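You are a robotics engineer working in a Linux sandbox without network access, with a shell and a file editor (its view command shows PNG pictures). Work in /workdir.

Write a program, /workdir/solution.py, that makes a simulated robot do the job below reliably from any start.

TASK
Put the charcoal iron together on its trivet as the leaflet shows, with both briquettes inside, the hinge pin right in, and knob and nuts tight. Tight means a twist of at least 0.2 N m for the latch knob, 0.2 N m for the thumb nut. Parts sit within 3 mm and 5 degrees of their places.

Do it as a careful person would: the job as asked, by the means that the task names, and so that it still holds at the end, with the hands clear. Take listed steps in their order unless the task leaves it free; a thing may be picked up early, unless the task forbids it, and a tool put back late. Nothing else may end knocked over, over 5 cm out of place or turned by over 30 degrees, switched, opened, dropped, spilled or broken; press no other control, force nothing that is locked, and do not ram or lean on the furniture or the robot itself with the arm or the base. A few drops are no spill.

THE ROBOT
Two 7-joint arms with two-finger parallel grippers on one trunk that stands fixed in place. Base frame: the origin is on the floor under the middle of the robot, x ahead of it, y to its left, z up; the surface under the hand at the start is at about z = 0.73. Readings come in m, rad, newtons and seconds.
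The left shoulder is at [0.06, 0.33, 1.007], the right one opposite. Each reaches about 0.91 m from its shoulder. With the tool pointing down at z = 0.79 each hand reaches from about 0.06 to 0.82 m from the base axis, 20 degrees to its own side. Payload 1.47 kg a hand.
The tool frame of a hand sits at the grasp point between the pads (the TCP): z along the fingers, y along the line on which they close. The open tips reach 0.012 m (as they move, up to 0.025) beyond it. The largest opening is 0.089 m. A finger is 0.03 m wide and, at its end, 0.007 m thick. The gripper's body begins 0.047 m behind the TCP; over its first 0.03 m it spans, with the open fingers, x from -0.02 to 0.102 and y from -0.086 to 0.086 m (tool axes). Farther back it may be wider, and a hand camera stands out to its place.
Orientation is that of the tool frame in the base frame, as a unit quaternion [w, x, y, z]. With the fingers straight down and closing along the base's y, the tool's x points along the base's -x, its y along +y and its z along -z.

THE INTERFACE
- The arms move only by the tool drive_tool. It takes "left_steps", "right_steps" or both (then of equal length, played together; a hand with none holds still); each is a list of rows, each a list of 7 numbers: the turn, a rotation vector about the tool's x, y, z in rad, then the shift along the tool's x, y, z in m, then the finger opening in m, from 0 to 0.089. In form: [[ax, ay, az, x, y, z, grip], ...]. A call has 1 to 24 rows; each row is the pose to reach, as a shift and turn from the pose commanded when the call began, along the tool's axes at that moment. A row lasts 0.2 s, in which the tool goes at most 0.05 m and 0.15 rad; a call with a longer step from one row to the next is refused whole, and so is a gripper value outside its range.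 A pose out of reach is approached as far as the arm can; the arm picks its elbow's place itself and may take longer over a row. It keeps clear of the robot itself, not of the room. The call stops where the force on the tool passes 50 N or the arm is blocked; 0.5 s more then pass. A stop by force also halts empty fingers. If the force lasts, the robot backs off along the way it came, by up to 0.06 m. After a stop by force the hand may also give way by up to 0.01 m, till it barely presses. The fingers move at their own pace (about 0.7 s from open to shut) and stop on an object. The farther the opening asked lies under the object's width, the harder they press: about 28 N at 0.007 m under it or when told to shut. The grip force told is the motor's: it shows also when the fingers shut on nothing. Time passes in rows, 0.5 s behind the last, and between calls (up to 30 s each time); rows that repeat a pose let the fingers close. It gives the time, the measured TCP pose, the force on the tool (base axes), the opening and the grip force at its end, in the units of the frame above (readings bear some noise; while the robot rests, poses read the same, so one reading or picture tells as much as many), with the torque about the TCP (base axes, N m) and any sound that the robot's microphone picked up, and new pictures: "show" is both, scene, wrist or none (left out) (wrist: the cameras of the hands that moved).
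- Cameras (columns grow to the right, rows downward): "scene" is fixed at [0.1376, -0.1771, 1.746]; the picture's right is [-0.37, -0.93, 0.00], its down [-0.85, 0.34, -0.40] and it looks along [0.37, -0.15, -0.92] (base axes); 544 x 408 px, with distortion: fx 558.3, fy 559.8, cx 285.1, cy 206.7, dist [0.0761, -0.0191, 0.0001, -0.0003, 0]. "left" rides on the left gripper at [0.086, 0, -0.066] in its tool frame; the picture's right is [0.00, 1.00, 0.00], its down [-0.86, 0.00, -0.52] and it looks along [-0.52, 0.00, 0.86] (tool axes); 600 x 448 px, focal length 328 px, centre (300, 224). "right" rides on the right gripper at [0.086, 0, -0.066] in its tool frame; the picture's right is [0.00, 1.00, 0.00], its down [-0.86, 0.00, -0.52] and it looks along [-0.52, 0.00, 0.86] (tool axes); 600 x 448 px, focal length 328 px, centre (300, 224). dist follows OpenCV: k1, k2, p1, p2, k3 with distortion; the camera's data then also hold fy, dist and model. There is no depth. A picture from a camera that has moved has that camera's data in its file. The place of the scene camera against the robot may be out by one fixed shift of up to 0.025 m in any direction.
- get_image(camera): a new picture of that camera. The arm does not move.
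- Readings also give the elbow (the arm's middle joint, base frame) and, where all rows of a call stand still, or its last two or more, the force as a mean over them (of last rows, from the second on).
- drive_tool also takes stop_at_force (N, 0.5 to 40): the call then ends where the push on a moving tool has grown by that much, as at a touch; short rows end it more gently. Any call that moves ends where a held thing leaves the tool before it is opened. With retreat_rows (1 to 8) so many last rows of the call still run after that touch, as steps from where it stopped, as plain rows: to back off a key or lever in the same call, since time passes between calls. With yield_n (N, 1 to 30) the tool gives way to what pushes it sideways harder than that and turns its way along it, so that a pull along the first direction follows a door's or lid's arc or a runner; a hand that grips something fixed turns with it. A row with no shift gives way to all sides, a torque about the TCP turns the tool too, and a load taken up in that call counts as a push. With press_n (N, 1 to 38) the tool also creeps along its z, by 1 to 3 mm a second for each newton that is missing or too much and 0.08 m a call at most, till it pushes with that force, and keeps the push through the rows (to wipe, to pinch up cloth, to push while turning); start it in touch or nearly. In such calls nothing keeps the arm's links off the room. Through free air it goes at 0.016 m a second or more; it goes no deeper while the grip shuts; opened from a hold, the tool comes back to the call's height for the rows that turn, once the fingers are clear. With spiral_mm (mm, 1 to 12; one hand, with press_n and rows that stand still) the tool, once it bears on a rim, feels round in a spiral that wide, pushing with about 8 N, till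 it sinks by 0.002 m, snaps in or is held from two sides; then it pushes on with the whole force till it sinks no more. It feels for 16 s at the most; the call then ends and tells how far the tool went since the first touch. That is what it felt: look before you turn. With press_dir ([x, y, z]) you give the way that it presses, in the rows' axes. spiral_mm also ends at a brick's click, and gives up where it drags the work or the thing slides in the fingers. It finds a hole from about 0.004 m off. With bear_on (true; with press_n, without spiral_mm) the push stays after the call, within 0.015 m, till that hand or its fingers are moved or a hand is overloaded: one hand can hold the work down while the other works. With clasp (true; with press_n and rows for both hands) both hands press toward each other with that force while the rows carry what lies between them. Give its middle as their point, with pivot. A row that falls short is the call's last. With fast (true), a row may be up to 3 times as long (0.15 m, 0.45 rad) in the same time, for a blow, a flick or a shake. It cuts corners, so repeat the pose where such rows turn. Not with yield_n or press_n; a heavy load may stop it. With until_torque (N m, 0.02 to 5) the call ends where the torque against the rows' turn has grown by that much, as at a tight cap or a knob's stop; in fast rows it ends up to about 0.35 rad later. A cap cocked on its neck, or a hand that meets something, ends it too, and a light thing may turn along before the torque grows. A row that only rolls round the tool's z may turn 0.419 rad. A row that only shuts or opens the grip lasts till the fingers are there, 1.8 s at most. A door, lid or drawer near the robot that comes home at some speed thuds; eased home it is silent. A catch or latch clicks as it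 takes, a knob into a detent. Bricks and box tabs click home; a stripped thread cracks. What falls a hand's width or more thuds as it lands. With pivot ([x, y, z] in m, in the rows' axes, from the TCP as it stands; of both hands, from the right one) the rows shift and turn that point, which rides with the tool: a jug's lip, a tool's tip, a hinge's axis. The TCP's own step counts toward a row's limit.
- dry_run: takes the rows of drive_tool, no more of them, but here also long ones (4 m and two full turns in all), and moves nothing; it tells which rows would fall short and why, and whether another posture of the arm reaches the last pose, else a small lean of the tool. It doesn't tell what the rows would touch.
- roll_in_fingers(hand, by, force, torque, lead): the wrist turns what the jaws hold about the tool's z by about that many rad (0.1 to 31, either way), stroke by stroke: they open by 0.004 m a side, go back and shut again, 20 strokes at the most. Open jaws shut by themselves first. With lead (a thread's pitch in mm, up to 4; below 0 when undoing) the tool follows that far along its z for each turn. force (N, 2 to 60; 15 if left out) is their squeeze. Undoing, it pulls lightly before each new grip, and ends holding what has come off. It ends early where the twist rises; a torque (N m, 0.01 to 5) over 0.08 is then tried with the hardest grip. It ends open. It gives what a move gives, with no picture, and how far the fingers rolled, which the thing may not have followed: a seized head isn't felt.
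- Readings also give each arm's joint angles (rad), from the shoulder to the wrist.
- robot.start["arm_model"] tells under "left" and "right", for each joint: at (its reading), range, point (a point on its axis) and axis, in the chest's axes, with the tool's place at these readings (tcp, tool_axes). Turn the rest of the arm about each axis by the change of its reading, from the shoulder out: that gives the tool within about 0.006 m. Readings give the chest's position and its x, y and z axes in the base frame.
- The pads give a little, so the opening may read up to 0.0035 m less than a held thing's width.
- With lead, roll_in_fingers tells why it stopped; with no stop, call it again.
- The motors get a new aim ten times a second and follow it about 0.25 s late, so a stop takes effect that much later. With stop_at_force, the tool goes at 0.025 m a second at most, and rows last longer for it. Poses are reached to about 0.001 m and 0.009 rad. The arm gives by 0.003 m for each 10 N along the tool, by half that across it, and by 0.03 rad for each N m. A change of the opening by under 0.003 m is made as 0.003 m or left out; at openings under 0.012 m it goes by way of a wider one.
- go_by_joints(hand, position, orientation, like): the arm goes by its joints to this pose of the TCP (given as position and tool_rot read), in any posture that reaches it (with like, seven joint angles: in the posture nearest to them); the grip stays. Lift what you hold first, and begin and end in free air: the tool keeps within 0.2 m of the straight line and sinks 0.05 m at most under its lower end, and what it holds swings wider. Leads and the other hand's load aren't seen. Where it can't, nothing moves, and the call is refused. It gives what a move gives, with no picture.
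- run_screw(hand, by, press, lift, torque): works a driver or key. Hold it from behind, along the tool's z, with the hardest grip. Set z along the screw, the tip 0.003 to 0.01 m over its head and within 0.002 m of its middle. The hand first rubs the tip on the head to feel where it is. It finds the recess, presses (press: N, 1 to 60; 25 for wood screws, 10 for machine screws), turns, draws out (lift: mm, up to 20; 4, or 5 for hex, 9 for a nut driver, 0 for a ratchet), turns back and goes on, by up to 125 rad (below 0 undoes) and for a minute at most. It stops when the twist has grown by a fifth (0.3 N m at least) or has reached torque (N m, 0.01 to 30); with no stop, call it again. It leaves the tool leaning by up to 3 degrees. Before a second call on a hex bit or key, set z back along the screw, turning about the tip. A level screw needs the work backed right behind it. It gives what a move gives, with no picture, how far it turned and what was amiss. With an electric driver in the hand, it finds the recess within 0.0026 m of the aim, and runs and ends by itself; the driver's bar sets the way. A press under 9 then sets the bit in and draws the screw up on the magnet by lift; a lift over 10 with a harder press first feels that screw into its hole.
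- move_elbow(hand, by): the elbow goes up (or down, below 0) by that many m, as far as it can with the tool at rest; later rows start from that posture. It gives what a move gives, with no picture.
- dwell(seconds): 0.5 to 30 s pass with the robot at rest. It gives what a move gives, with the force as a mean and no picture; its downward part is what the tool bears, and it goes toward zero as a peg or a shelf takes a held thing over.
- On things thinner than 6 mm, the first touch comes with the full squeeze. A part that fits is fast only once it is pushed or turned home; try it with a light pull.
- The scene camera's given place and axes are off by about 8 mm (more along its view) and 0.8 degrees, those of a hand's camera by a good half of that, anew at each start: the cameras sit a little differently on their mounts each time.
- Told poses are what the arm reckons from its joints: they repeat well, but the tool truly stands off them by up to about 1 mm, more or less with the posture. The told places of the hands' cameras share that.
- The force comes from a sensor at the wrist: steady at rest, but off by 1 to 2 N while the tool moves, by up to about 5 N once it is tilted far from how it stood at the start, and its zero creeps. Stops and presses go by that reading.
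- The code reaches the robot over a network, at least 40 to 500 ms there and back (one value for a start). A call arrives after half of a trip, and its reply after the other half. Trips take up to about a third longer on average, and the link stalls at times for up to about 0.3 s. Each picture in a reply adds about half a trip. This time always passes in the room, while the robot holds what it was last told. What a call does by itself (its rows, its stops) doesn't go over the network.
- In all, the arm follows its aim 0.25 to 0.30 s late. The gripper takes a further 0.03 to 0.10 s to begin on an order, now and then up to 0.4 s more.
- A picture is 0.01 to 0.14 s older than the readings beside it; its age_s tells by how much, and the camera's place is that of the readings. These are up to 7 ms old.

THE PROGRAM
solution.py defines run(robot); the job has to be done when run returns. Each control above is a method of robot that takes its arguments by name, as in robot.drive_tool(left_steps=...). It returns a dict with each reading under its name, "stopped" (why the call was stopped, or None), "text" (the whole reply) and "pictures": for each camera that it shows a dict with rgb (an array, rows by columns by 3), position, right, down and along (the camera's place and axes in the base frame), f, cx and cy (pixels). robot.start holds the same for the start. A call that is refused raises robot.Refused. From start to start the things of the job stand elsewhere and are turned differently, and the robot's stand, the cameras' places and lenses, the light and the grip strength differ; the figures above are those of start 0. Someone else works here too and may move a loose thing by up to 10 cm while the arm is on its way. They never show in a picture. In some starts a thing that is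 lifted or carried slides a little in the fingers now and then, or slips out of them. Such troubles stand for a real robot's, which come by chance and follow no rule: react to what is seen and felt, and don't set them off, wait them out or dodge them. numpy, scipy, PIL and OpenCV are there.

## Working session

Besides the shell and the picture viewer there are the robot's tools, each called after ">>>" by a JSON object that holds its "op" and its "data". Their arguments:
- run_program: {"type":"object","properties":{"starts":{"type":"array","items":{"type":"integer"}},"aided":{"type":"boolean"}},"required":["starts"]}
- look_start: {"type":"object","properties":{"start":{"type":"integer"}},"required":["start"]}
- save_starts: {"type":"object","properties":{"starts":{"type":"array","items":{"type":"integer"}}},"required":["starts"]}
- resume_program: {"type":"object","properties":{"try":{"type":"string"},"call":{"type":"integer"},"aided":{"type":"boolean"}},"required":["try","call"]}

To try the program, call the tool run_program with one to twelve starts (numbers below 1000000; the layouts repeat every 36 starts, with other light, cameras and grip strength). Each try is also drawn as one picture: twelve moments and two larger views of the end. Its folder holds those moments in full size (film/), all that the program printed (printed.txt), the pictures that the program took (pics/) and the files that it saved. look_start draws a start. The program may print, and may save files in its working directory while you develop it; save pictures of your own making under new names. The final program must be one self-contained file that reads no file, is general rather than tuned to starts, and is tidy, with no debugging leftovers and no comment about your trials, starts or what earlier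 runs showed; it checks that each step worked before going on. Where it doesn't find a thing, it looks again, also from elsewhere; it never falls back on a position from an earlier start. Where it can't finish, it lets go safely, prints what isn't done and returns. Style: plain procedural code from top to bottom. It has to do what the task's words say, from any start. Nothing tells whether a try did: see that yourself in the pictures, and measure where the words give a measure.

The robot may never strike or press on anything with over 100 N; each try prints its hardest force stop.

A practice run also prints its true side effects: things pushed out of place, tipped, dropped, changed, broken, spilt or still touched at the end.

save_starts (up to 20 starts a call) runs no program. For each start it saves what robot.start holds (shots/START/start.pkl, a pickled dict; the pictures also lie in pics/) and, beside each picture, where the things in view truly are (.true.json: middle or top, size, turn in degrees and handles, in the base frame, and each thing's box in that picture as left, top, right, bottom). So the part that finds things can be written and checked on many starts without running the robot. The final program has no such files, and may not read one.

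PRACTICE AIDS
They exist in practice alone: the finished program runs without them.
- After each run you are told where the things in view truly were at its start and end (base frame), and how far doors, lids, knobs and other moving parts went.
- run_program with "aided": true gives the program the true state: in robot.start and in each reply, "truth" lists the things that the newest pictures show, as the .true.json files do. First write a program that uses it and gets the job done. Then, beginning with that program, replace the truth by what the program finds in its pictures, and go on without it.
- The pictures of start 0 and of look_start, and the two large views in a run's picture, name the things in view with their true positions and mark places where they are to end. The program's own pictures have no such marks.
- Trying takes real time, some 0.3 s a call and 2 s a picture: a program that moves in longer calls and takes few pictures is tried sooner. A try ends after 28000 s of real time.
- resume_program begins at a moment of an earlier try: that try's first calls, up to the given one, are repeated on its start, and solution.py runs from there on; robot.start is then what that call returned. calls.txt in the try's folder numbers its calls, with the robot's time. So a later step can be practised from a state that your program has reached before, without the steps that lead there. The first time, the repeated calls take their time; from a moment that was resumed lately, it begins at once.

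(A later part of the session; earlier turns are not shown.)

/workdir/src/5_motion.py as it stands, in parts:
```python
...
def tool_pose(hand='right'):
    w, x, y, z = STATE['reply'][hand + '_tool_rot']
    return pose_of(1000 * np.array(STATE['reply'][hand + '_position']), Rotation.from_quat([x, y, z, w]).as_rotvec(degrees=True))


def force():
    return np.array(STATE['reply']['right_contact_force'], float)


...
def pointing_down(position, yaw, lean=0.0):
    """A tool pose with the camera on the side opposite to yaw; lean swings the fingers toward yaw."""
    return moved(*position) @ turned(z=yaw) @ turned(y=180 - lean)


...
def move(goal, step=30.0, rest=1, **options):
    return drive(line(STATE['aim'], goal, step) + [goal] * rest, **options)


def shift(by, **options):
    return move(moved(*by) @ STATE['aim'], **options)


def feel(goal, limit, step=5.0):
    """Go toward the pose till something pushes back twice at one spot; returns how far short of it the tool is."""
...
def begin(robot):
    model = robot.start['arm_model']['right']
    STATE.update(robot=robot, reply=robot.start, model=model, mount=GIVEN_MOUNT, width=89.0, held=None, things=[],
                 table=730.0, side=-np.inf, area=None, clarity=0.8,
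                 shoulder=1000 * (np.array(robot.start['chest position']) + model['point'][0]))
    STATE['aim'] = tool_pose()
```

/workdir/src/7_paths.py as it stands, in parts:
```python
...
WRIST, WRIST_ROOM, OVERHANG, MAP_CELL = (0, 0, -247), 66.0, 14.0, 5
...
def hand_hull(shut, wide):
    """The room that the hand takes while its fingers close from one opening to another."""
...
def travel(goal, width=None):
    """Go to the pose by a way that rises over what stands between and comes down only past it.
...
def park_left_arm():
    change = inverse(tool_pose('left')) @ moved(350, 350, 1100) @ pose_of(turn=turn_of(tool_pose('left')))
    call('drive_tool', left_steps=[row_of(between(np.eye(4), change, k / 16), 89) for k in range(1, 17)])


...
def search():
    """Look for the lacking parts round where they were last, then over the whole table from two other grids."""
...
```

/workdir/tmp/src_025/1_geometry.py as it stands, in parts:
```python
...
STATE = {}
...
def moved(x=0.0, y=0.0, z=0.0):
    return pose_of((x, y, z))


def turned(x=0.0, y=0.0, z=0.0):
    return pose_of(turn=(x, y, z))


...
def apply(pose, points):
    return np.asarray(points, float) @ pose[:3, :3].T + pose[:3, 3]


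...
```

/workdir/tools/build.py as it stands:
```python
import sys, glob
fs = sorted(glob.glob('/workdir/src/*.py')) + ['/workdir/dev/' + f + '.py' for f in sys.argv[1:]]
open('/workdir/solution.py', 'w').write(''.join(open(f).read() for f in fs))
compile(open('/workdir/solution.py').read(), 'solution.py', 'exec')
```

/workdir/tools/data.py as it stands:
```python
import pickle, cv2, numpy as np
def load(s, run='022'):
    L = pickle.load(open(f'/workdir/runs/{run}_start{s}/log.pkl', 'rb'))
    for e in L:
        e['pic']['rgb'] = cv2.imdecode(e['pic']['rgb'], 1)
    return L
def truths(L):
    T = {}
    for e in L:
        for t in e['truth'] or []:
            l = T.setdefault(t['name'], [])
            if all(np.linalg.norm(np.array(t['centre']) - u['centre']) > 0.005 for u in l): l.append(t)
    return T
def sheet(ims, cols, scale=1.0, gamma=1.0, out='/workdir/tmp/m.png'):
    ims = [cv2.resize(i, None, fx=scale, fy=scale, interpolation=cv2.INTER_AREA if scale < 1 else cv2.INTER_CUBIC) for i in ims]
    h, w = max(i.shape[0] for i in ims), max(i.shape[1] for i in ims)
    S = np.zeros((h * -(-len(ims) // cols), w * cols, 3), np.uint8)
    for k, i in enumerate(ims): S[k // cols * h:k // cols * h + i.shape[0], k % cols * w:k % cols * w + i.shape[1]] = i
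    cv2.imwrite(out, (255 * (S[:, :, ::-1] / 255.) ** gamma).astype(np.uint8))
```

```bash
cd /workdir; cat src/2_shapes.py; grep -n "handle" runs/027_start1/trace.txt | head -30; ls start0 start0/pics; cat tools/stock.py
```

```text
# ------------------------------------------------------------------ the parts and the hand

SOLE = [(0, 44.9), (30, 47.7), (60, 48.2), (92, 46.0), (120, 40.1), (146, 30.6), (170, 18.0), (195, 0)]
MOUTH = [(5, 40.3), (30.3, 42.7), (59.9, 43.2), (91.3, 41.0), (118.6, 35.3), (144, 26.0), (163.1, 16.0)]
GRATE = [(-74, 39.0), (-35, 41.6), (-10, 40.9), (15, 38.7), (42, 32.1), (60, 25.4), (74.4, 18.3)]
SLOTS = [(-63.7, 32.8), (-51.7, 33.8), (-39.7, 33.8), (-27.7, 33.8), (16.3, 30.8), (28.3, 27.8), (40.3, 24.8), (52.3, 20.8)]
RIM, STUD_X, STUD_TOP, HINGE_X, HINGE_Z = 72.0, 171.0, 88.5, -11.0, 75.3
ROD_XS, ROD_TOP, LID_TOP = (25.0, 125.0), 105.5, 11.0


def barrel(radius, ys, z):
    return apply(moved(HINGE_X, 0, z) @ turned(x=-90), lathe([(radius, y) for y in ys]))


def body_shape():
    """The body, with the edges of a solid block but hollow to hands and eyes."""
    fittings = [lathe([(2.85, RIM), (2.85, STUD_TOP)], 12, STUD_X), barrel(8.45, (13.4, 22), HINGE_Z), barrel(8.45, (-22, -13.4), HINGE_Z)]
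    outer, inner = outline(SOLE, RIM), outline(MOUTH + [(MOUTH[-1][0], 0)], RIM)
    tops = np.stack([outer, np.roll(outer, -1, axis=0), np.roll(inner, -1, axis=0), inner], axis=1)
    hollow = shape_of([[outline(SOLE, 0.5), outline(SOLE, 12)], *[[top * (1, 1, 12 / RIM), top] for top in tops], *fittings], 4)
    solid = shape_of([[outline(SOLE, 0.5), outer], outline(MOUTH, RIM), *fittings,
                      *[barrel(3.4, [y], HINGE_Z) for y in (-22, -13.4, 13.4, 22)]], 4)
    return dict(solid, corners=hollow['corners'], planes=hollow['planes'], starts=hollow['starts'])


def handle_section(x, scale):
    quarters = [(7.9 * a + 6.2 * np.cos(angle), 6.8 * b + 6.2 * np.sin(angle))
                for k, (a, b) in enumerate(((1, 1), (-1, 1), (-1, -1), (1, -1))) for angle in np.radians(90 * k + np.arange(0, 91, 30))]
    return [(x, scale * y, 13 + scale * z) for y, z in quarters]


FINGER = [block((-14.6, 14.6), (0, 2.15), (-37, 0)), block((-15.7, 15.7), (2.15, 7), (-37, -1)),
          block((-7.9, 7.9), (7, 13.8), (-45, -10.3))]
PAD = [block((-16, 16), (0.6, 7.4), (-37, 0.3)), block((-8, 8), (7, 14.3), (-45, -10))]
LINK = np.vstack([block((-19, 19), (3, 44), [-78]), block((-19, 19), (3, 21), [-38])])
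SHAPES = {
    'body': body_shape(),
    'grate': shape_of([[outline(GRATE, 5.4), outline(GRATE, 10.6)], block((-19, 5.7), (-2.5, 2.5), (10.6, 46.7)),
                       *[block((x - 2.6, x + 2.6), (-half, half), [10.6]) for x, half in SLOTS]], 4),
    'briquette': shape_of([lathe([(18.2, 0), (19.7, 1.3), (19.7, 34.7), (18.2, 36)], 6), ring(4.9, 0, 12), ring(4.9, 36, 12)], 2.5),
    'lid': shape_of([[outline(SOLE, 6.4), outline(SOLE, 10)], ring(3.25, 10.2, 12, STUD_X), barrel(8.4, (-12.6, 12.6), 9.1),
                     block((59.6, 92.2), (-5.7, 5.7), (10, 29)), *[lathe([(2.8, 10), (2.8, 105)], 12, x) for x in ROD_XS]], 4),
    'pin': shape_of([apply(turned(y=90), lathe([(7.9, -18), (9.1, -17), (9.1, -1), (7.9, 0)], 6)),
                     apply(turned(y=90), lathe([(3, 0), (3, 42.5), (1.4, 47)], 12))], 1.5),
    'knob': shape_of([lathe([(13.4, 5.6), (13.4, 15)], 6), lathe([(8.9, 0), (8.9, 4)]),
                      lathe([(7.8, 16), (5.8, 20), (3.7, 22), (6.1, 25.4), (4.8, 29.3)])], 1.5),
    'pillar': shape_of([lathe([(9.5, 0), (9.5, 4.3), (6.6, 8.2), (8.2, 28), (6.6, 47.8), (9.5, 51.7), (9.5, 56)]),
                        ring(3.25, 0, 12), ring(3.25, 56, 12)], 2),
    'handle': shape_of([[handle_section(x, scale) for x, scale in ((-66.8, 0.85), (-62.4, 1), (62.4, 1), (66.8, 0.85))],
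                        *[ring(3.4, z, 12, x) for x in (-50, 50) for z in (0, 26)]], 2.5),
    'nut': shape_of([lathe([(12.9, 4), (12.9, 14)], 24), lathe([(8.5, 0), (8.5, 3)], 12), ring(3.2, 0, 12), ring(3.2, 14, 12)], 1.5),
    'board': shape_of([block((-65, 65), (-75, 75), (0, 8)), block((35.8, 45.8), (-71.4, -41), (8, 13)),
                       *[lathe([(2.3, 8), (2.3, 22)], 8, 34.5) + (0, y, 0) for y in (3.5, 55)],
                       *[ring(3.5, 8, 8, x) + (0, y, 0) for x, y in ((-57.4, 66.6), (56.6, -20.2))]], 3),
    'trivet': shape_of([[outline([(1.16 * x - 12, half + 9) for x, half in SOLE], z) for z in (-17, 4)]], 6),
    'finger': shape_of(FINGER, 2),
}
GIVEN_MOUNT = moved(86, 0, -66) @ turned(y=-31.12) @ turned(z=90)


def finger_reach(width):
    """How far the finger tips stand beyond the TCP at this opening."""
    return np.sqrt(55 ** 2 - (width / 2 - 9) ** 2) - 30


def finger_poses(width):
    return [turned(z=side) @ moved(0, width / 2, finger_reach(width)) for side in (0, 180)]


def hand_shape(width, pieces=(*PAD, LINK)):
    """What of the hand may stand in its own camera's way."""
    return shape_of([apply(pose, rings) for pose in finger_poses(width) for rings in pieces], 8)


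def middle_of(name, pose):
    return apply(pose, SHAPES[name]['points'].mean(axis=0))
5:      handle [ 545.4 -582.2  729.8] y177.5 t0.0 0.97
148: 365   883 carry_out ==== 8 handle
149: 365   883 plan_grip -> handle tool [ 542.3 -575.   766.8] y167.0 t38.8 hold [-18.5   0.   33.4] lean -35.0 side 0.0
155: 375   906 plan_grip -> handle tool [ 534.7 -576.   761.6] y161.8 t61.6 hold [-22.3   0.   27.3] lean -60.0 side 0.0
159: 378   913 plan_grip -> handle tool [ 533.1 -575.4  762.7] y161.9 t61.6 hold [-22.3   0.   29.3] lean -60.0 side 0.0
165: 383   922 plan_grip -> handle tool [ 532.6 -575.6  762.5] y161.9 t61.6 hold [-22.3   0.   29.3] lean -60.0 side 0.0
171: 388   933 plan_grip -> handle tool [ 532.9 -575.5  762.6] y161.9 t61.6 hold [-22.3   0.   29.3] lean -60.0 side 0.0
177: 393   943 plan_grip -> handle tool [ 532.9 -575.5  762.6] y161.9 t61.6 hold [-22.3   0.   29.3] lean -60.0 side 0.0
183: 398   952 plan_grip -> handle tool [ 532.5 -575.9  762.3] y161.8 t61.6 hold [-22.3   0.   29.3] lean -60.0 side 0.0
189: 403   962 plan_grip -> handle tool [ 532.6 -575.6  762.5] y161.8 t61.6 hold [-22.3   0.   29.3] lean -60.0 side 0.0
start0:
pics

start0/pics:
000_left.json
000_left.png
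000_right.json
000_right.png
000_scene.json
000_scene.png
exec(open('/workdir/tools/env.py').read())
for s in map(int,sys.argv[1:]):
    L=load(s); T=truths(L); STATE.update(mount=GIVEN_MOUNT,things=[],held=None,table=730.0,clarity=0.8); V=[mkview(e,0) for e in L[:12]]
    t0=time.process_time(); calibrate_mount(V); find_body(V); calibrate_mount(V+[mkview(e,0) for e in L[12:15]],known(),()); take_stock(V); out=[]
    for t in STATE['things']:
        n=t['name']
        if n not in MID: continue
        tr=[u for k,ts in T.items() if NAMES.get(k)==n for u in ts]
        u=min(tr,key=lambda u:length(np.array(u['centre'])*1000-apply(t['pose'],MID[n]))); d=length(np.array(u['centre'])*1000-apply(t['pose'],MID[n]))
        out.append(f"{n[:3]} {t['score']:.2f}"+(f"!{d:.0f}" if d>2.5 else '')+(f"/t{tilt_of(t['pose']):.0f}({u['tilt']})" if tilt_of(t['pose'])>0.5 or (u['tilt'] and n!='pin') else ''))
    print(s,len(STATE['things']),f"tab {STATE['table']:.1f} side {STATE['side']-T['charcoal iron body'][0]['centre'][1]*1000:.0f} {time.process_time()-t0:.0f}s",' '.join(out),flush=True)
    pickle.dump({k:STATE[k] for k in ('things','table','side','area','mount','table colour','clarity')},open(f'/workdir/tmp/stock{s}.pkl','wb'))
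```

```bash
cd /workdir && python3 - <<'E'
import json,glob
for s in range(12):
    f=glob.glob(f'shots/{s}/pics/*scene.true.json')[0]
    d=json.load(open(f))
    ts=d if isinstance(d,list) else d.get('things',d)
    if s==1:
        for t in ts: print({k:v for k,v in t.items() if k not in('box',)})
E
```

```text
{'name': 'fire grate', 'centre': [0.632, -0.019, 0.754], 'size': [0.148, 0.082, 0.048], 'yaw': -88.0, 'tilt': 0, 'foot_top_z': [0.73, 0.778]}
{'name': 'charcoal briquette', 'centre': [0.366, 0.024, 0.748], 'size': [0.035, 0.04, 0.036], 'yaw': -61.0, 'tilt': 0, 'foot_top_z': [0.73, 0.766]}
{'name': 'charcoal briquette', 'centre': [0.377, -0.105, 0.748], 'size': [0.035, 0.04, 0.036], 'yaw': -122.0, 'tilt': 0, 'foot_top_z': [0.73, 0.766]}
{'name': 'iron lid', 'centre': [0.665, -0.227, 0.783], 'size': [0.215, 0.096, 0.106], 'yaw': -95.0, 'tilt': 0, 'foot_top_z': [0.73, 0.836]}
{'name': 'hinge pin', 'centre': [0.537, -0.52, 0.746], 'size': [0.018, 0.016, 0.065], 'yaw': -90.0, 'tilt': 90, 'foot_top_z': [0.738, 0.754]}
{'name': 'handle pillar', 'centre': [0.361, -0.348, 0.758], 'size': [0.018, 0.018, 0.056], 'yaw': 164.0, 'tilt': 0, 'foot_top_z': [0.73, 0.786]}
{'name': 'handle pillar', 'centre': [0.362, -0.204, 0.758], 'size': [0.018, 0.018, 0.056], 'yaw': -101.0, 'tilt': 0, 'foot_top_z': [0.73, 0.786]}
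{'name': 'wooden handle', 'centre': [0.545, -0.583, 0.743], 'size': [0.136, 0.028, 0.026], 'yaw': -2.0, 'tilt': 0, 'foot_top_z': [0.73, 0.756]}
{'name': 'latch knob', 'centre': [0.504, -0.434, 0.753], 'size': [0.027, 0.027, 0.031], 'yaw': -62.0, 'tilt': 0, 'foot_top_z': [0.738, 0.769]}
{'name': 'thumb nut', 'centre': [0.63, -0.399, 0.737], 'size': [0.027, 0.027, 0.014], 'yaw': 112.0, 'tilt': 0, 'foot_top_z': [0.73, 0.744]}
{'name': 'thumb nut', 'centre': [0.726, -0.409, 0.737], 'size': [0.027, 0.027, 0.014], 'yaw': 62.0, 'tilt': 0, 'foot_top_z': [0.73, 0.744]}
{'name': 'charcoal iron body', 'centre': [0.51, -0.243, 0.791], 'size': [0.215, 0.096, 0.089], 'yaw': -90.0, 'tilt': 0, 'foot_top_z': [0.747, 0.836]}
{'name': 'pressure screw', 'centre': [0.555, 0.115, 0.767], 'size': [0.038, 0.038, 0.053], 'yaw': -90.0, 'tilt': 0, 'foot_top_z': [0.741, 0.794]}
{'name': 'wing nut', 'centre': [0.485, 0.145, 0.749], 'size': [0.04, 0.017, 0.022], 'yaw': -90.0, 'tilt': 0, 'foot_top_z': [0.738, 0.76]}
{'name': 'crank', 'centre': [0.372, 0.18, 0.741], 'size': [0.076, 0.022, 0.08], 'yaw': 0.0, 'tilt': 90, 'foot_top_z': [0.73, 0.752]}
```

```bash
cd /workdir && sed -n 145,160p runs/027_start1/trace.txt; grep -E "^(36[5-9]|37[0-9]|38[0-3]) " runs/027_start1/moves.txt | cut -c1-260; python3 - <<'E'
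import json,glob
import numpy as np
for s in range(12):
    f=glob.glob(f'shots/{s}/pics/*scene.true.json')[0]
    d=json.load(open(f))
    ts=d if isinstance(d,list) else d.get('things',d)
    B=[t for t in ts if t['name']=='charcoal iron body'][0]['centre']
    print(s,B[:2],' '.join(f"{t['name'].split()[-1][:3]}({1000*(t['centre'][0]-B[0]):.0f},{1000*(t['centre'][1]-B[1]):.0f},{t['yaw']:.0f})" for t in ts if t['centre'][1]-B[1]<-0.22))
E
```

```text
 363   880 feel -> 5.5 F [0.7 0.  0.2]
 363   880 lower -> 0.4
 363   880 let_go F [0.7 0.  0.2] T -0.02
 365   883 carry_out ==== 8 handle
 365   883 plan_grip -> handle tool [ 542.3 -575.   766.8] y167.0 t38.8 hold [-18.5   0.   33.4] lean -35.0 side 0.0
 367   889 sight -> [ 545.8 -582.8  729.2] y177.5 t0.0 s1.07 err [ 0.8  0.2 -0.8] dy-0.5 truetilt 0
 369   893 sight -> [ 545.8 -582.9  729.2] y177.4 t0.0 s1.07 err [ 0.8  0.1 -0.8] dy-0.6 truetilt 0
 371   899 sight -> [ 546.  -582.9  729.2] y177.5 t0.0 s0.98 err [ 1.   0.1 -0.8] dy-0.5 truetilt 0
 374   904 feel -> 30.2 F [0.3 1.  0.6]
 375   906 pick_up SETBACK the hand met something
 375   906 plan_grip -> handle tool [ 534.7 -576.   761.6] y161.8 t61.6 hold [-22.3   0.   27.3] lean -60.0 side 0.0
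 377   910 sight -> [ 546.  -582.9  729.3] y177.6 t0.0 s1.00 err [ 1.   0.1 -0.7] dy-0.4 truetilt 0
 378   913 STOPPED stopped in row 5 (right hand): the arm was blocked (forearm on something outside); the commanded pose is now the measured one fetch/pick_up/travel
 378   913 pick_up SETBACK stopped in row 5 (right hand): the arm was blocked (forearm on something outside); the commanded pose is now the measured one
 378   913 plan_grip -> handle tool [ 533.1 -575.4  762.7] y161.9 t61.6 hold [-22.3   0.   29.3] lean -60.0 side 0.0
 379   915 ELBOW now 101
365 883.0 slip_on/let_go/back_off/move 2 [ 507.4 -279.8  894.1] y179.3 t0.3 F [0.9 0.2 0.2] T [-0.05, 0.17, -0.02] w30.1 0.1 el-0/279 
366 888.0 fetch/pick_up/travel 18 [ 491.9 -489.7  844.1] y167.0 t38.7 F [0.3 0.3 0. ] T [-0.06, 0.12, -0.08] w41.9 0.2 el11/244 
367 889.4 fetch/pick_up/take_view 1 [ 492.  -489.5  844.3] y167.0 t38.7 F [ 0.4  0.3 -0.1] T [-0.07, 0.12, -0.08] w41.9 0.1 el12/244 
368 892.2 fetch/pick_up/travel 7 [ 494.7 -546.1  836.6] y166.9 t39.0 F [0.3 0.4 0. ] T [-0.07, 0.12, -0.09] w41.9 0.0 el11/221 
369 893.4 fetch/pick_up/take_view 1 [ 494.6 -546.   836.7] y166.9 t39.0 F [0.4 0.3 0.2] T [-0.05, 0.15, -0.08] w41.9 0.0 el11/221 
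370 897.4 fetch/pick_up/feel/move 12 [ 521.3 -562.5  797.6] y167.0 t38.8 F [0.2 0.4 0.5] T [-0.05, 0.13, -0.09] w41.9 0.1 el19/194 
371 898.7 fetch/pick_up/take_view 1 [ 521.4 -562.5  797.7] y167.0 t38.8 F [0.2 0.3 0.5] T [-0.03, 0.14, -0.08] w41.9 0.2 el19/194 
372 900.5 fetch/pick_up/move 2 [ 526.3 -564.6  791.1] y166.9 t38.9 F [0.5 1.4 0.5] T [-0.15, 0.13, -0.1] w41.9 0.1 el17/193 
373 902.3 fetch/pick_up/feel/move 12 [ 527.1 -565.2  789.2] y166.8 t39.0 F [-0.6  2.2  0. ] T [-0.13, 0.07, -0.15] w41.9 0.1 el18/193 stopped in row 3 (right hand): the force on the tool changed by as much as was asked; the commanded pose now lies on the row's
374 903.8 fetch/pick_up/feel/move 11 [ 527.6 -564.8  789.9] y166.3 t39.3 F [0.3 1.  0.6] T [-0.07, 0.14, -0.1] w41.9 0.2 el19/192 stopped in row 2 (right hand): the force on the tool changed by as much as was asked; the commanded pose now lies on the row's lin
375 905.9 fetch/pick_up/back_off/move 5 [ 503.5 -550.7  824.4] y167.0 t38.8 F [0.  0.  0.4] T [-0.01, 0.11, -0.04] w41.9 0.1 el13/212 
376 908.9 fetch/pick_up/travel 8 [ 456.5 -490.6  821.8] y162.2 t61.4 F [0.3 0.5 0.1] T [-0.06, 0.14, -0.11] w41.9 0.0 el85/176 
377 910.3 fetch/pick_up/take_view 1 [ 456.5 -490.6  821.9] y162.2 t61.5 F [0.1 0.5 0.2] T [-0.06, 0.12, -0.1] w41.9 0.0 el85/176 
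378 913.4 fetch/pick_up/travel 7 [ 458.8 -491.7  825.9] y163.0 t61.3 F [0.5 0.4 0.3] T [-0.05, 0.17, -0.11] w41.9 0.2 el144/126 the right forearm leant on something, up to 40 N|stops so far: 1|stopped in row 5 (right hand): the arm was blocked (forearm on some
379 915.1 fetch/pick_up/travel 0 [ 458.9 -491.5  826. ] y163.1 t61.4 F [0.3 0.2 0.3] T [-0.03, 0.14, -0.07] w41.9 0.1 el101/162 stops so far: 1
380 917.1 fetch/pick_up/travel 5 [ 455.1 -489.   822.8] y162.0 t61.6 F [0.1 0.2 0. ] T [-0.03, 0.1, -0.07] w41.9 0.0 el109/156 stops so far: 1
381 918.4 fetch/pick_up/take_view 1 [ 455.1 -489.1  822.8] y162.0 t61.6 F [0.  0.4 0. ] T [-0.04, 0.08, -0.07] w41.9 0.1 el109/156 stops so far: 1
382 920.3 fetch/pick_up/travel 0 [ 455.2 -489.1  823. ] y162.0 t61.6 F [ 0.1 -0.1  0.3] T [-0.01, 0.14, -0.03] w41.9 0.1 el94/168 stops so far: 1
383 922.4 fetch/pick_up/travel 7 [ 457.2 -507.5  826.8] y162.1 t61.6 F [ 0.3  0.2 -0.2] T [-0.05, 0.1, -0.06] w41.9 0.2 el145/124 the right forearm leant on something, up to 64 N|stops so far: 2|stopped in row 5 (right hand): the arm was blocked (forearm on so
0 [0.46, -0.293] pin(28,-277,-90) han(-146,-232,111) kno(119,-314,-10) nut(165,-226,146)
1 [0.51, -0.243] pin(27,-277,-90) han(35,-340,-2)
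2 [0.51, -0.243] pin(28,-277,-90) pil(158,-251,-47) kno(-107,-280,-35)
3 [0.46, -0.243] pin(27,-277,-90) pil(114,-252,40) kno(-54,-262,-19)
4 [0.51, -0.243] pin(27,-277,-90) kno(-59,-309,62)
5 [0.61, -0.243] pin(28,-277,-90) han(-129,-244,-99) nut(60,-229,45)
6 [0.46, -0.293] pin(27,-277,-90) kno(-55,-243,37)
7 [0.56, -0.343] pin(28,-277,-90) pil(-108,-300,12) pil(186,-225,127) kno(-37,-268,-95) nut(-27,-225,-90)
8 [0.51, -0.293] pin(28,-277,-90) pil(-162,-225,49) han(-128,-306,-145)Traceback (most recent call last):
  File "<stdin>", line 7, in <module>
IndexError: list index out of range
```

View /workdir/shots/1/pics/000_scene.png

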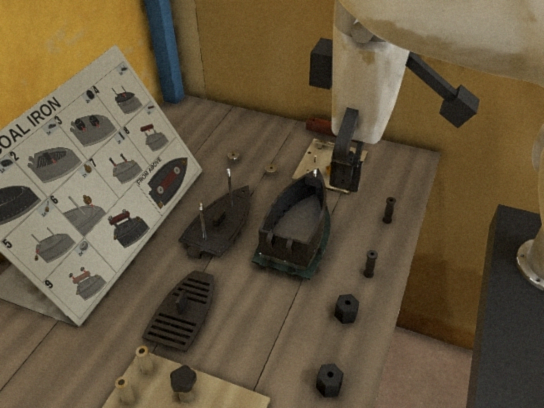

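```bash
cd /workdir && cat > dev/w2.py <<'E'

def run(robot):
    begin(robot); park_left_arm()
    B = [t for t in robot.start['truth'] if t['name'] in ('charcoal iron body',)]
    by = 1000 * B[0]['centre'][1] if B else -293
    def touch(tag, x, z, yaw, lean, roll, width):
        hull = hand_hull(width, width)
        T = pointing_down((x, 0, z), yaw, lean) @ turned(x=roll)
        low = apply(T, hull['points'])
        k = low[:, 1].argmin()
        T = moved(y=by - 345 - low[k, 1]) @ T
        travel(moved(y=30) @ T, width)
        move(T)
        s = feel(moved(y=-45) @ T, 2.5, 1.5)
        P = apply(tool_pose(), hull['points'])
        print(tag, 'yaw', yaw, 'lean', lean, 'roll', roll, 'w', width, 'short %.1f' % s, 'hull-body %.1f' % (P[:, 1].min() - by), 'pt', hull['points'][P[:, 1].argmin()].round(), 'F', force(), 'T', STATE['reply']['right_ft_torque'], 'wrist %.0f' % (apply(tool_pose(), WRIST)[1] - by))
        shift((0, 40, 0))
    print('body y', by)
    for a in [('tip', 450, 880, 270, 40, 0, 14), ('tip', 600, 830, 270, 30, 0, 14), ('link', 480, 860, 180, 0, -18, 42), ('link', 480, 860, 180, 0, -27, 42),
              ('link', 480, 860, 180, 0, -18, 34), ('link', 480, 860, 167, 0, -18, 42), ('link', 480, 860, 225, 20, -10, 42), ('cam', 450, 880, 135, 0, 0, 14), ('cam', 450, 880, 90, 0, 0, 14), ('cam', 450, 880, 70, 0, 0, 14)]:
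        try: touch(*a)
        except Setback as e: print(a, e); shift((0, 40, 0))
E
python3 - <<'E'
exec(open('/workdir/tools/env.py').read())
T=pointing_down((0,0,0),180,0)@turned(x=-18); print(T[:3,2])
T=pointing_down((0,0,0),270,40); print(T[:3,2],T[:3,0])
T=pointing_down((0,0,0),225,20)@turned(x=-10); print(T[:3,2],T[:3,0])
E
python3 tools/build.py w2
```

```text
[-0.   -0.31 -0.95]
[-0.   -0.64 -0.77] [ 0.    0.77 -0.64]
[-0.12 -0.36 -0.93] [ 0.66  0.66 -0.34]
```

>>> {"op": "run_program", "data": {"starts": [1,9], "aided": true}}

```text
start 1: the program ran to its end; ended at 134 s after 49 calls; force stops 1, the hardest at 58 N; side effects: none; picture: runs/028_start1/film.png
truly, at the start (base frame, m): fire grate middle [0.632, -0.019, 0.754], turned -88.0 degrees; charcoal briquette middle [0.366, 0.024, 0.748], turned -61.0 degrees; charcoal briquette middle [0.377, -0.105, 0.748], turned -122.0 degrees; iron lid middle [0.665, -0.227, 0.783], turned -95.0 degrees; hinge pin middle [0.537, -0.52, 0.746], turned -90.0 degrees; handle pillar middle [0.361, -0.348, 0.758], turned 164.0 degrees; handle pillar middle [0.362, -0.204, 0.758], turned -101.0 degrees; wooden handle middle [0.545, -0.583, 0.743], turned -2.0 degrees; latch knob middle [0.504, -0.434, 0.753], turned -62.0 degrees; thumb nut middle [0.63, -0.399, 0.737], turned 112.0 degrees; thumb nut middle [0.726, -0.409, 0.737], turned 62.0 degrees; charcoal iron body middle [0.51, -0.243, 0.791], turned -90.0 degrees; pressure screw middle [0.555, 0.115, 0.767], turned -90.0 degrees; wing nut middle [0.485, 0.145, 0.749], turned -90.0 degrees; crank middle [0.372, 0.18, 0.741], turned 0.0 degrees
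truly, at the end (base frame, m): fire grate middle [0.632, -0.019, 0.754], turned -88.0 degrees; charcoal briquette middle [0.366, 0.024, 0.748], turned -61.0 degrees; charcoal briquette middle [0.377, -0.105, 0.748], turned -122.0 degrees; iron lid middle [0.665, -0.227, 0.783], turned -95.0 degrees; hinge pin middle [0.537, -0.52, 0.746], turned -90.0 degrees; handle pillar middle [0.361, -0.348, 0.758], turned 164.0 degrees; handle pillar middle [0.362, -0.204, 0.758], turned -101.0 degrees; wooden handle middle [0.545, -0.583, 0.743], turned -2.0 degrees; latch knob middle [0.504, -0.434, 0.753], turned -62.0 degrees; thumb nut middle [0.63, -0.399, 0.737], turned 112.0 degrees; thumb nut middle [0.726, -0.409, 0.737], turned 62.0 degrees; charcoal iron body middle [0.51, -0.243, 0.791], turned -90.0 degrees; wing nut middle [0.485, 0.23, 0.749], turned -90.0 degrees; crank middle [0.372, 0.18, 0.741], turned 0.0 degrees; thick washer middle [0.565, 0.245, 0.749], turned -90.0 degrees; wing nut middle [0.485, 0.145, 0.749], turned -90.0 degrees
body y -243.0
('tip', 450, 880, 270, 40, 0, 14) stopped in row 14 (right hand): the force on the tool passed its limit at 58 N (the readings are from after the stop); the commanded pose is now the measured one
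tip yaw 270 lean 30 roll 0 w 14 short 17.5 hull-body -372.6 pt [-16.  10.  25.] F [-0.2  0.9 -0.2] T [0.02, 0.03, -0.02] wrist -223
link yaw 180 lean 0 roll -18 w 42 short 28.0 hull-body -361.8 pt [-16.  55. -34.] F [-0.1  0.7  0.4] T [-0.08, 0.03, -0.05] wrist -243
link yaw 180 lean 0 roll -27 w 42 short 21.6 hull-body -368.4 pt [ 5. 35. 14.] F [ 0.1  1.  -0.4] T [-0.08, 0.05, -0.04] wrist -218
link yaw 180 lean 0 roll -18 w 34 short 29.6 hull-body -360.5 pt [ 16.  51. -34.] F [-0.3  1.2 -0.1] T [-0.08, 0.02, -0.04] wrist -246
link yaw 167 lean 0 roll -18 w 42 short 25.4 hull-body -364.5 pt [ 19.  56. -38.] F [-0.2  0.7  0.1] T [-0.03, 0.03, -0.07] wrist -245
link yaw 225 lean 20 roll -10 w 42 short 17.7 hull-body -372.2 pt [-16.  28.  21.] F [ 0.2  1.7 -0.1] T [0.01, 0.06, -0.03] wrist -248
cam yaw 135 lean 0 roll 0 w 14 short 19.7 hull-body -370.2 pt [102.  16. -53.] F [-0.4  0.9  0.2] T [-0.1, -0.02, 0.02] wrist -286
cam yaw 90 lean 0 roll 0 w 14 short 24.5 hull-body -365.5 pt [102. -13. -82.] F [ 0.3 -0.2  0.2] T [0.02, 0.05, -0.01] wrist -263
cam yaw 70 lean 0 roll 0 w 14 short 22.7 hull-body -367.3 pt [102. -16. -53.] F [0.  0.6 0. ] T [-0.07, 0.03, -0.06] wrist -266

start 9: the program ran to its end; ended at 119 s after 54 calls; force stops 0; side effects: none; picture: runs/028_start9/film.png
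truly, at the start (base frame, m): fire grate middle [0.469, -0.085, 0.754], turned -67.0 degrees; charcoal briquette middle [0.358, -0.06, 0.748], turned 53.0 degrees; charcoal briquette middle [0.324, -0.275, 0.748], turned -114.0 degrees; iron lid middle [0.632, -0.302, 0.783], turned -93.0 degrees; hinge pin middle [0.538, -0.57, 0.746], turned -90.0 degrees; handle pillar middle [0.345, -0.329, 0.758], turned -47.0 degrees; handle pillar middle [0.405, -0.359, 0.758], turned 150.0 degrees; wooden handle middle [0.367, -0.476, 0.743], turned 66.0 degrees; latch knob middle [0.415, -0.592, 0.745], turned 157.0 degrees; thumb nut middle [0.504, -0.462, 0.745], turned -89.0 degrees; thumb nut middle [0.555, -0.479, 0.745], turned 61.0 degrees; pressure screw middle [0.555, 0.065, 0.767], turned -90.0 degrees; wing nut middle [0.485, 0.095, 0.749], turned -90.0 degrees; spacer tube middle [0.63, 0.05, 0.764], turned -90.0 degrees; crank middle [0.372, 0.13, 0.741], turned 0.0 degrees; thick washer middle [0.565, 0.135, 0.749], turned -90.0 degrees
truly, at the end (base frame, m): fire grate middle [0.469, -0.085, 0.754], turned -67.0 degrees; charcoal briquette middle [0.358, -0.06, 0.748], turned 53.0 degrees; charcoal briquette middle [0.324, -0.275, 0.748], turned -114.0 degrees; iron lid middle [0.632, -0.302, 0.783], turned -93.0 degrees; hinge pin middle [0.538, -0.57, 0.746], turned -90.0 degrees; handle pillar middle [0.345, -0.329, 0.758], turned -47.0 degrees; handle pillar middle [0.405, -0.359, 0.758], turned 150.0 degrees; wooden handle middle [0.367, -0.476, 0.743], turned 66.0 degrees; latch knob middle [0.415, -0.592, 0.745], turned 157.0 degrees; thumb nut middle [0.504, -0.462, 0.745], turned -89.0 degrees; thumb nut middle [0.555, -0.479, 0.745], turned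 61.0 degrees; charcoal iron body middle [0.51, -0.293, 0.791], turned -90.0 degrees; lower roller middle [0.454, 0.426, 0.759], turned -180.0 degrees; wing nut middle [0.485, 0.18, 0.749], turned -90.0 degrees; crank middle [0.372, 0.13, 0.741], turned 0.0 degrees; thick washer middle [0.565, 0.195, 0.749], turned -90.0 degrees
body y -293
tip yaw 270 lean 40 roll 0 w 14 short 17.3 hull-body -372.8 pt [-16.  10.  25.] F [-0.3 -0.8  0.9] T [0.22, 0.0, -0.01] wrist -185
tip yaw 270 lean 30 roll 0 w 14 short 17.1 hull-body -372.9 pt [-16. -10.  25.] F [ 0.  -0.2  0.6] T [0.2, 0.01, -0.03] wrist -224
link yaw 180 lean 0 roll -18 w 42 short 28.0 hull-body -361.9 pt [ 16.  55. -34.] F [-0.1  0.5  0.4] T [0.03, 0.02, -0.04] wrist -243
link yaw 180 lean 0 roll -27 w 42 short 21.6 hull-body -368.4 pt [-5. 35. 14.] F [-0.5  0.   0. ] T [0.06, -0.05, -0.02] wrist -219
link yaw 180 lean 0 roll -18 w 34 short 29.1 hull-body -360.8 pt [ 16.  51. -34.] F [-0.5  0.5  0.4] T [0.02, -0.03, 0.0] wrist -246
link yaw 167 lean 0 roll -18 w 42 short 24.9 hull-body -364.9 pt [ 19.  56. -38.] F [-0.3  0.2  0.6] T [0.08, 0.0, -0.06] wrist -245
link yaw 225 lean 20 roll -10 w 42 short 17.2 hull-body -372.8 pt [-16.  28.  21.] F [ 0.2  0.9 -0.1] T [0.15, 0.07, -0.05] wrist -247
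cam yaw 135 lean 0 roll 0 w 14 short 19.0 hull-body -370.9 pt [102.  16. -79.] F [0.  0.3 0.1] T [-0.02, 0.02, 0.0] wrist -288
cam yaw 90 lean 0 roll 0 w 14 short 24.2 hull-body -365.8 pt [102. -16. -79.] F [-0.2  0.7  0.2] T [-0.03, 0.0, -0.05] wrist -264
cam yaw 70 lean 0 roll 0 w 14 short 22.1 hull-body -367.8 pt [102. -16. -53.] F [-0.3  0.1  0.6] T [0.01, -0.01, -0.04] wrist -266
```

```bash
cd /workdir
for f in runs/024_start0 runs/027_start1 runs/027_start9; do grep -E "====|pick_up ->" $f/trace.txt | awk '/====/{n=$6} /pick_up/{printf "%s %s, ", n, $5}'; echo; done
python3 - <<'E'
import re
for f in ('027_start1','027_start9'):
    L=[(int(m.group(2)),int(m.group(1)),l[:110]) for l in open(f'/workdir/runs/{f}/moves.txt') if (m:=re.search(r' el(-?\d+)/(\d+)',l)) and int(l.split()[0])<(376 if f.endswith('1') else 9999)]
    for a in sorted(L)[:3]: print(a)
    for a in sorted(L,key=lambda a:-a[1])[:5:2]: print('sw',a)
E
python3 - <<'E'
import pickle
for s in range(12):
    d=pickle.load(open(f'/workdir/tmp/stock{s}.pkl','rb')); b=[t for t in d['things'] if t['name']=='body'][0]
    print(round(d['side']-b['pose'][1,3]+87.5,1),end=' ')
import numpy as np
m=pickle.load(open('/workdir/shots/0/start.pkl','rb'))['arm_model']['right']; p=np.array(m['point'])*1000
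print(np.linalg.norm(p[3]-p[1]),np.linalg.norm(p[5]-p[3]),(p[5]-1000*np.array(m['tcp']))@np.array(m['tool_axes']).T)
E
```

```text
grate w5.9, briquette w34.8, briquette w34.3, lid w12.1, lid w12.1, pin w18.0, knob w26.4, knob w26.4, pillar w18.0, pillar w16.7, handle w27.9, nut w26.0, nut w26.4, 
grate w6.1, briquette w34.4, briquette w34.4, lid w12.0, pin w17.9, knob w26.4, pillar w16.8, pillar w16.8, 
grate w5.9, briquette w34.3, briquette w34.3, lid w12.1, pin w18.0, knob w26.4, knob w26.4, pillar w18.0, pillar w18.0, handle w27.9, nut w26.0, nut w26.4, 
(184, 30, '146 383.5 fetch/pick_up/feel/move 12 [ 502.5 -519.5  765.6] y180.1 t0.3 F [ 0.2 -0.2  0.1] T [0.01, 0.04, -0.0')
(184, 30, '147 385.4 fetch/pick_up/set_grip 3 [ 502.5 -519.5  765.8] y180.1 t0.2 F [ 0.2 -0.4  0.3] T [0.03, 0.04, -0.01]')
(192, 19, '374 903.8 fetch/pick_up/feel/move 11 [ 527.6 -564.8  789.9] y166.3 t39.3 F [0.3 1.  0.6] T [-0.07, 0.14, -0.1]')
sw (308, 93, '84 235.8 fetch/pick_up/travel 19 [391.5  66.7 890.1] y148.8 t0.4 F [ 0.3 -0.1 -0.1] T [0.0, 0.04, 0.0] w50.4 0')
sw (242, 77, '72 206.0 lay_inside/hover/travel 9 [ 557.9 -158.7  889.3] y120.3 t0.3 F [ 0.3  0.  -0.3] T [-0.02, 0.03, 0.01]')
sw (244, 76, '73 207.3 lay_inside/hover/take_view 1 [ 557.8 -158.7  889.4] y120.3 t0.3 F [ 0.2  0.  -0.2] T [-0.02, 0.02, 0.')
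(246, 29, '459 852.2 fetch/pick_up/feel/move 12 [ 554.5 -479.2  766.8] y109.7 t0.1 F [ 0.3  0.3 -0.6] T [-0.03, 0.06, -0.')
(246, 29, '460 853.6 fetch/pick_up/set_grip 3 [ 554.4 -479.2  766.9] y109.7 t0.1 F [-0.3  0.2  0.1] T [-0.01, 0.0, -0.02]')
(251, 27, '461 855.4 fetch/pick_up/feel/move 6 [ 554.5 -479.2  787. ] y109.7 t0.1 F [-0.2  0.4 -1.1] T [-0.04, -0.01, -0.')
sw (299, 85, '397 738.9 fetch/search/scan/travel 8 [ 429.7 -544.8  967.8] y180.0 t31.1 F [-0.2 -0.8 -0.5] T [0.12, -0.06, 0.')
sw (328, 78, '395 735.3 fetch/search/scan/travel 14 [ 350.2 -545.   968.6] y180.2 t12.9 F [-0.3  0.1 -0.3] T [0.0, -0.03, -0')
sw (297, 75, '389 723.9 fetch/pick_up/travel 19 [ 321.3 -456.   874.7] y246.2 t0.1 F [-0.2 -0.2  0. ] T [0.03, 0.0, -0.01] w')
-361.4 -360.4 -359.9 -361.4 -361.5 -362.2 -361.6 -360.9 -360.8 -362.3 -362.1 -361.2 297.62825806700545 351.15752875312245 [  56.90452   50.34872 -246.80943]
```

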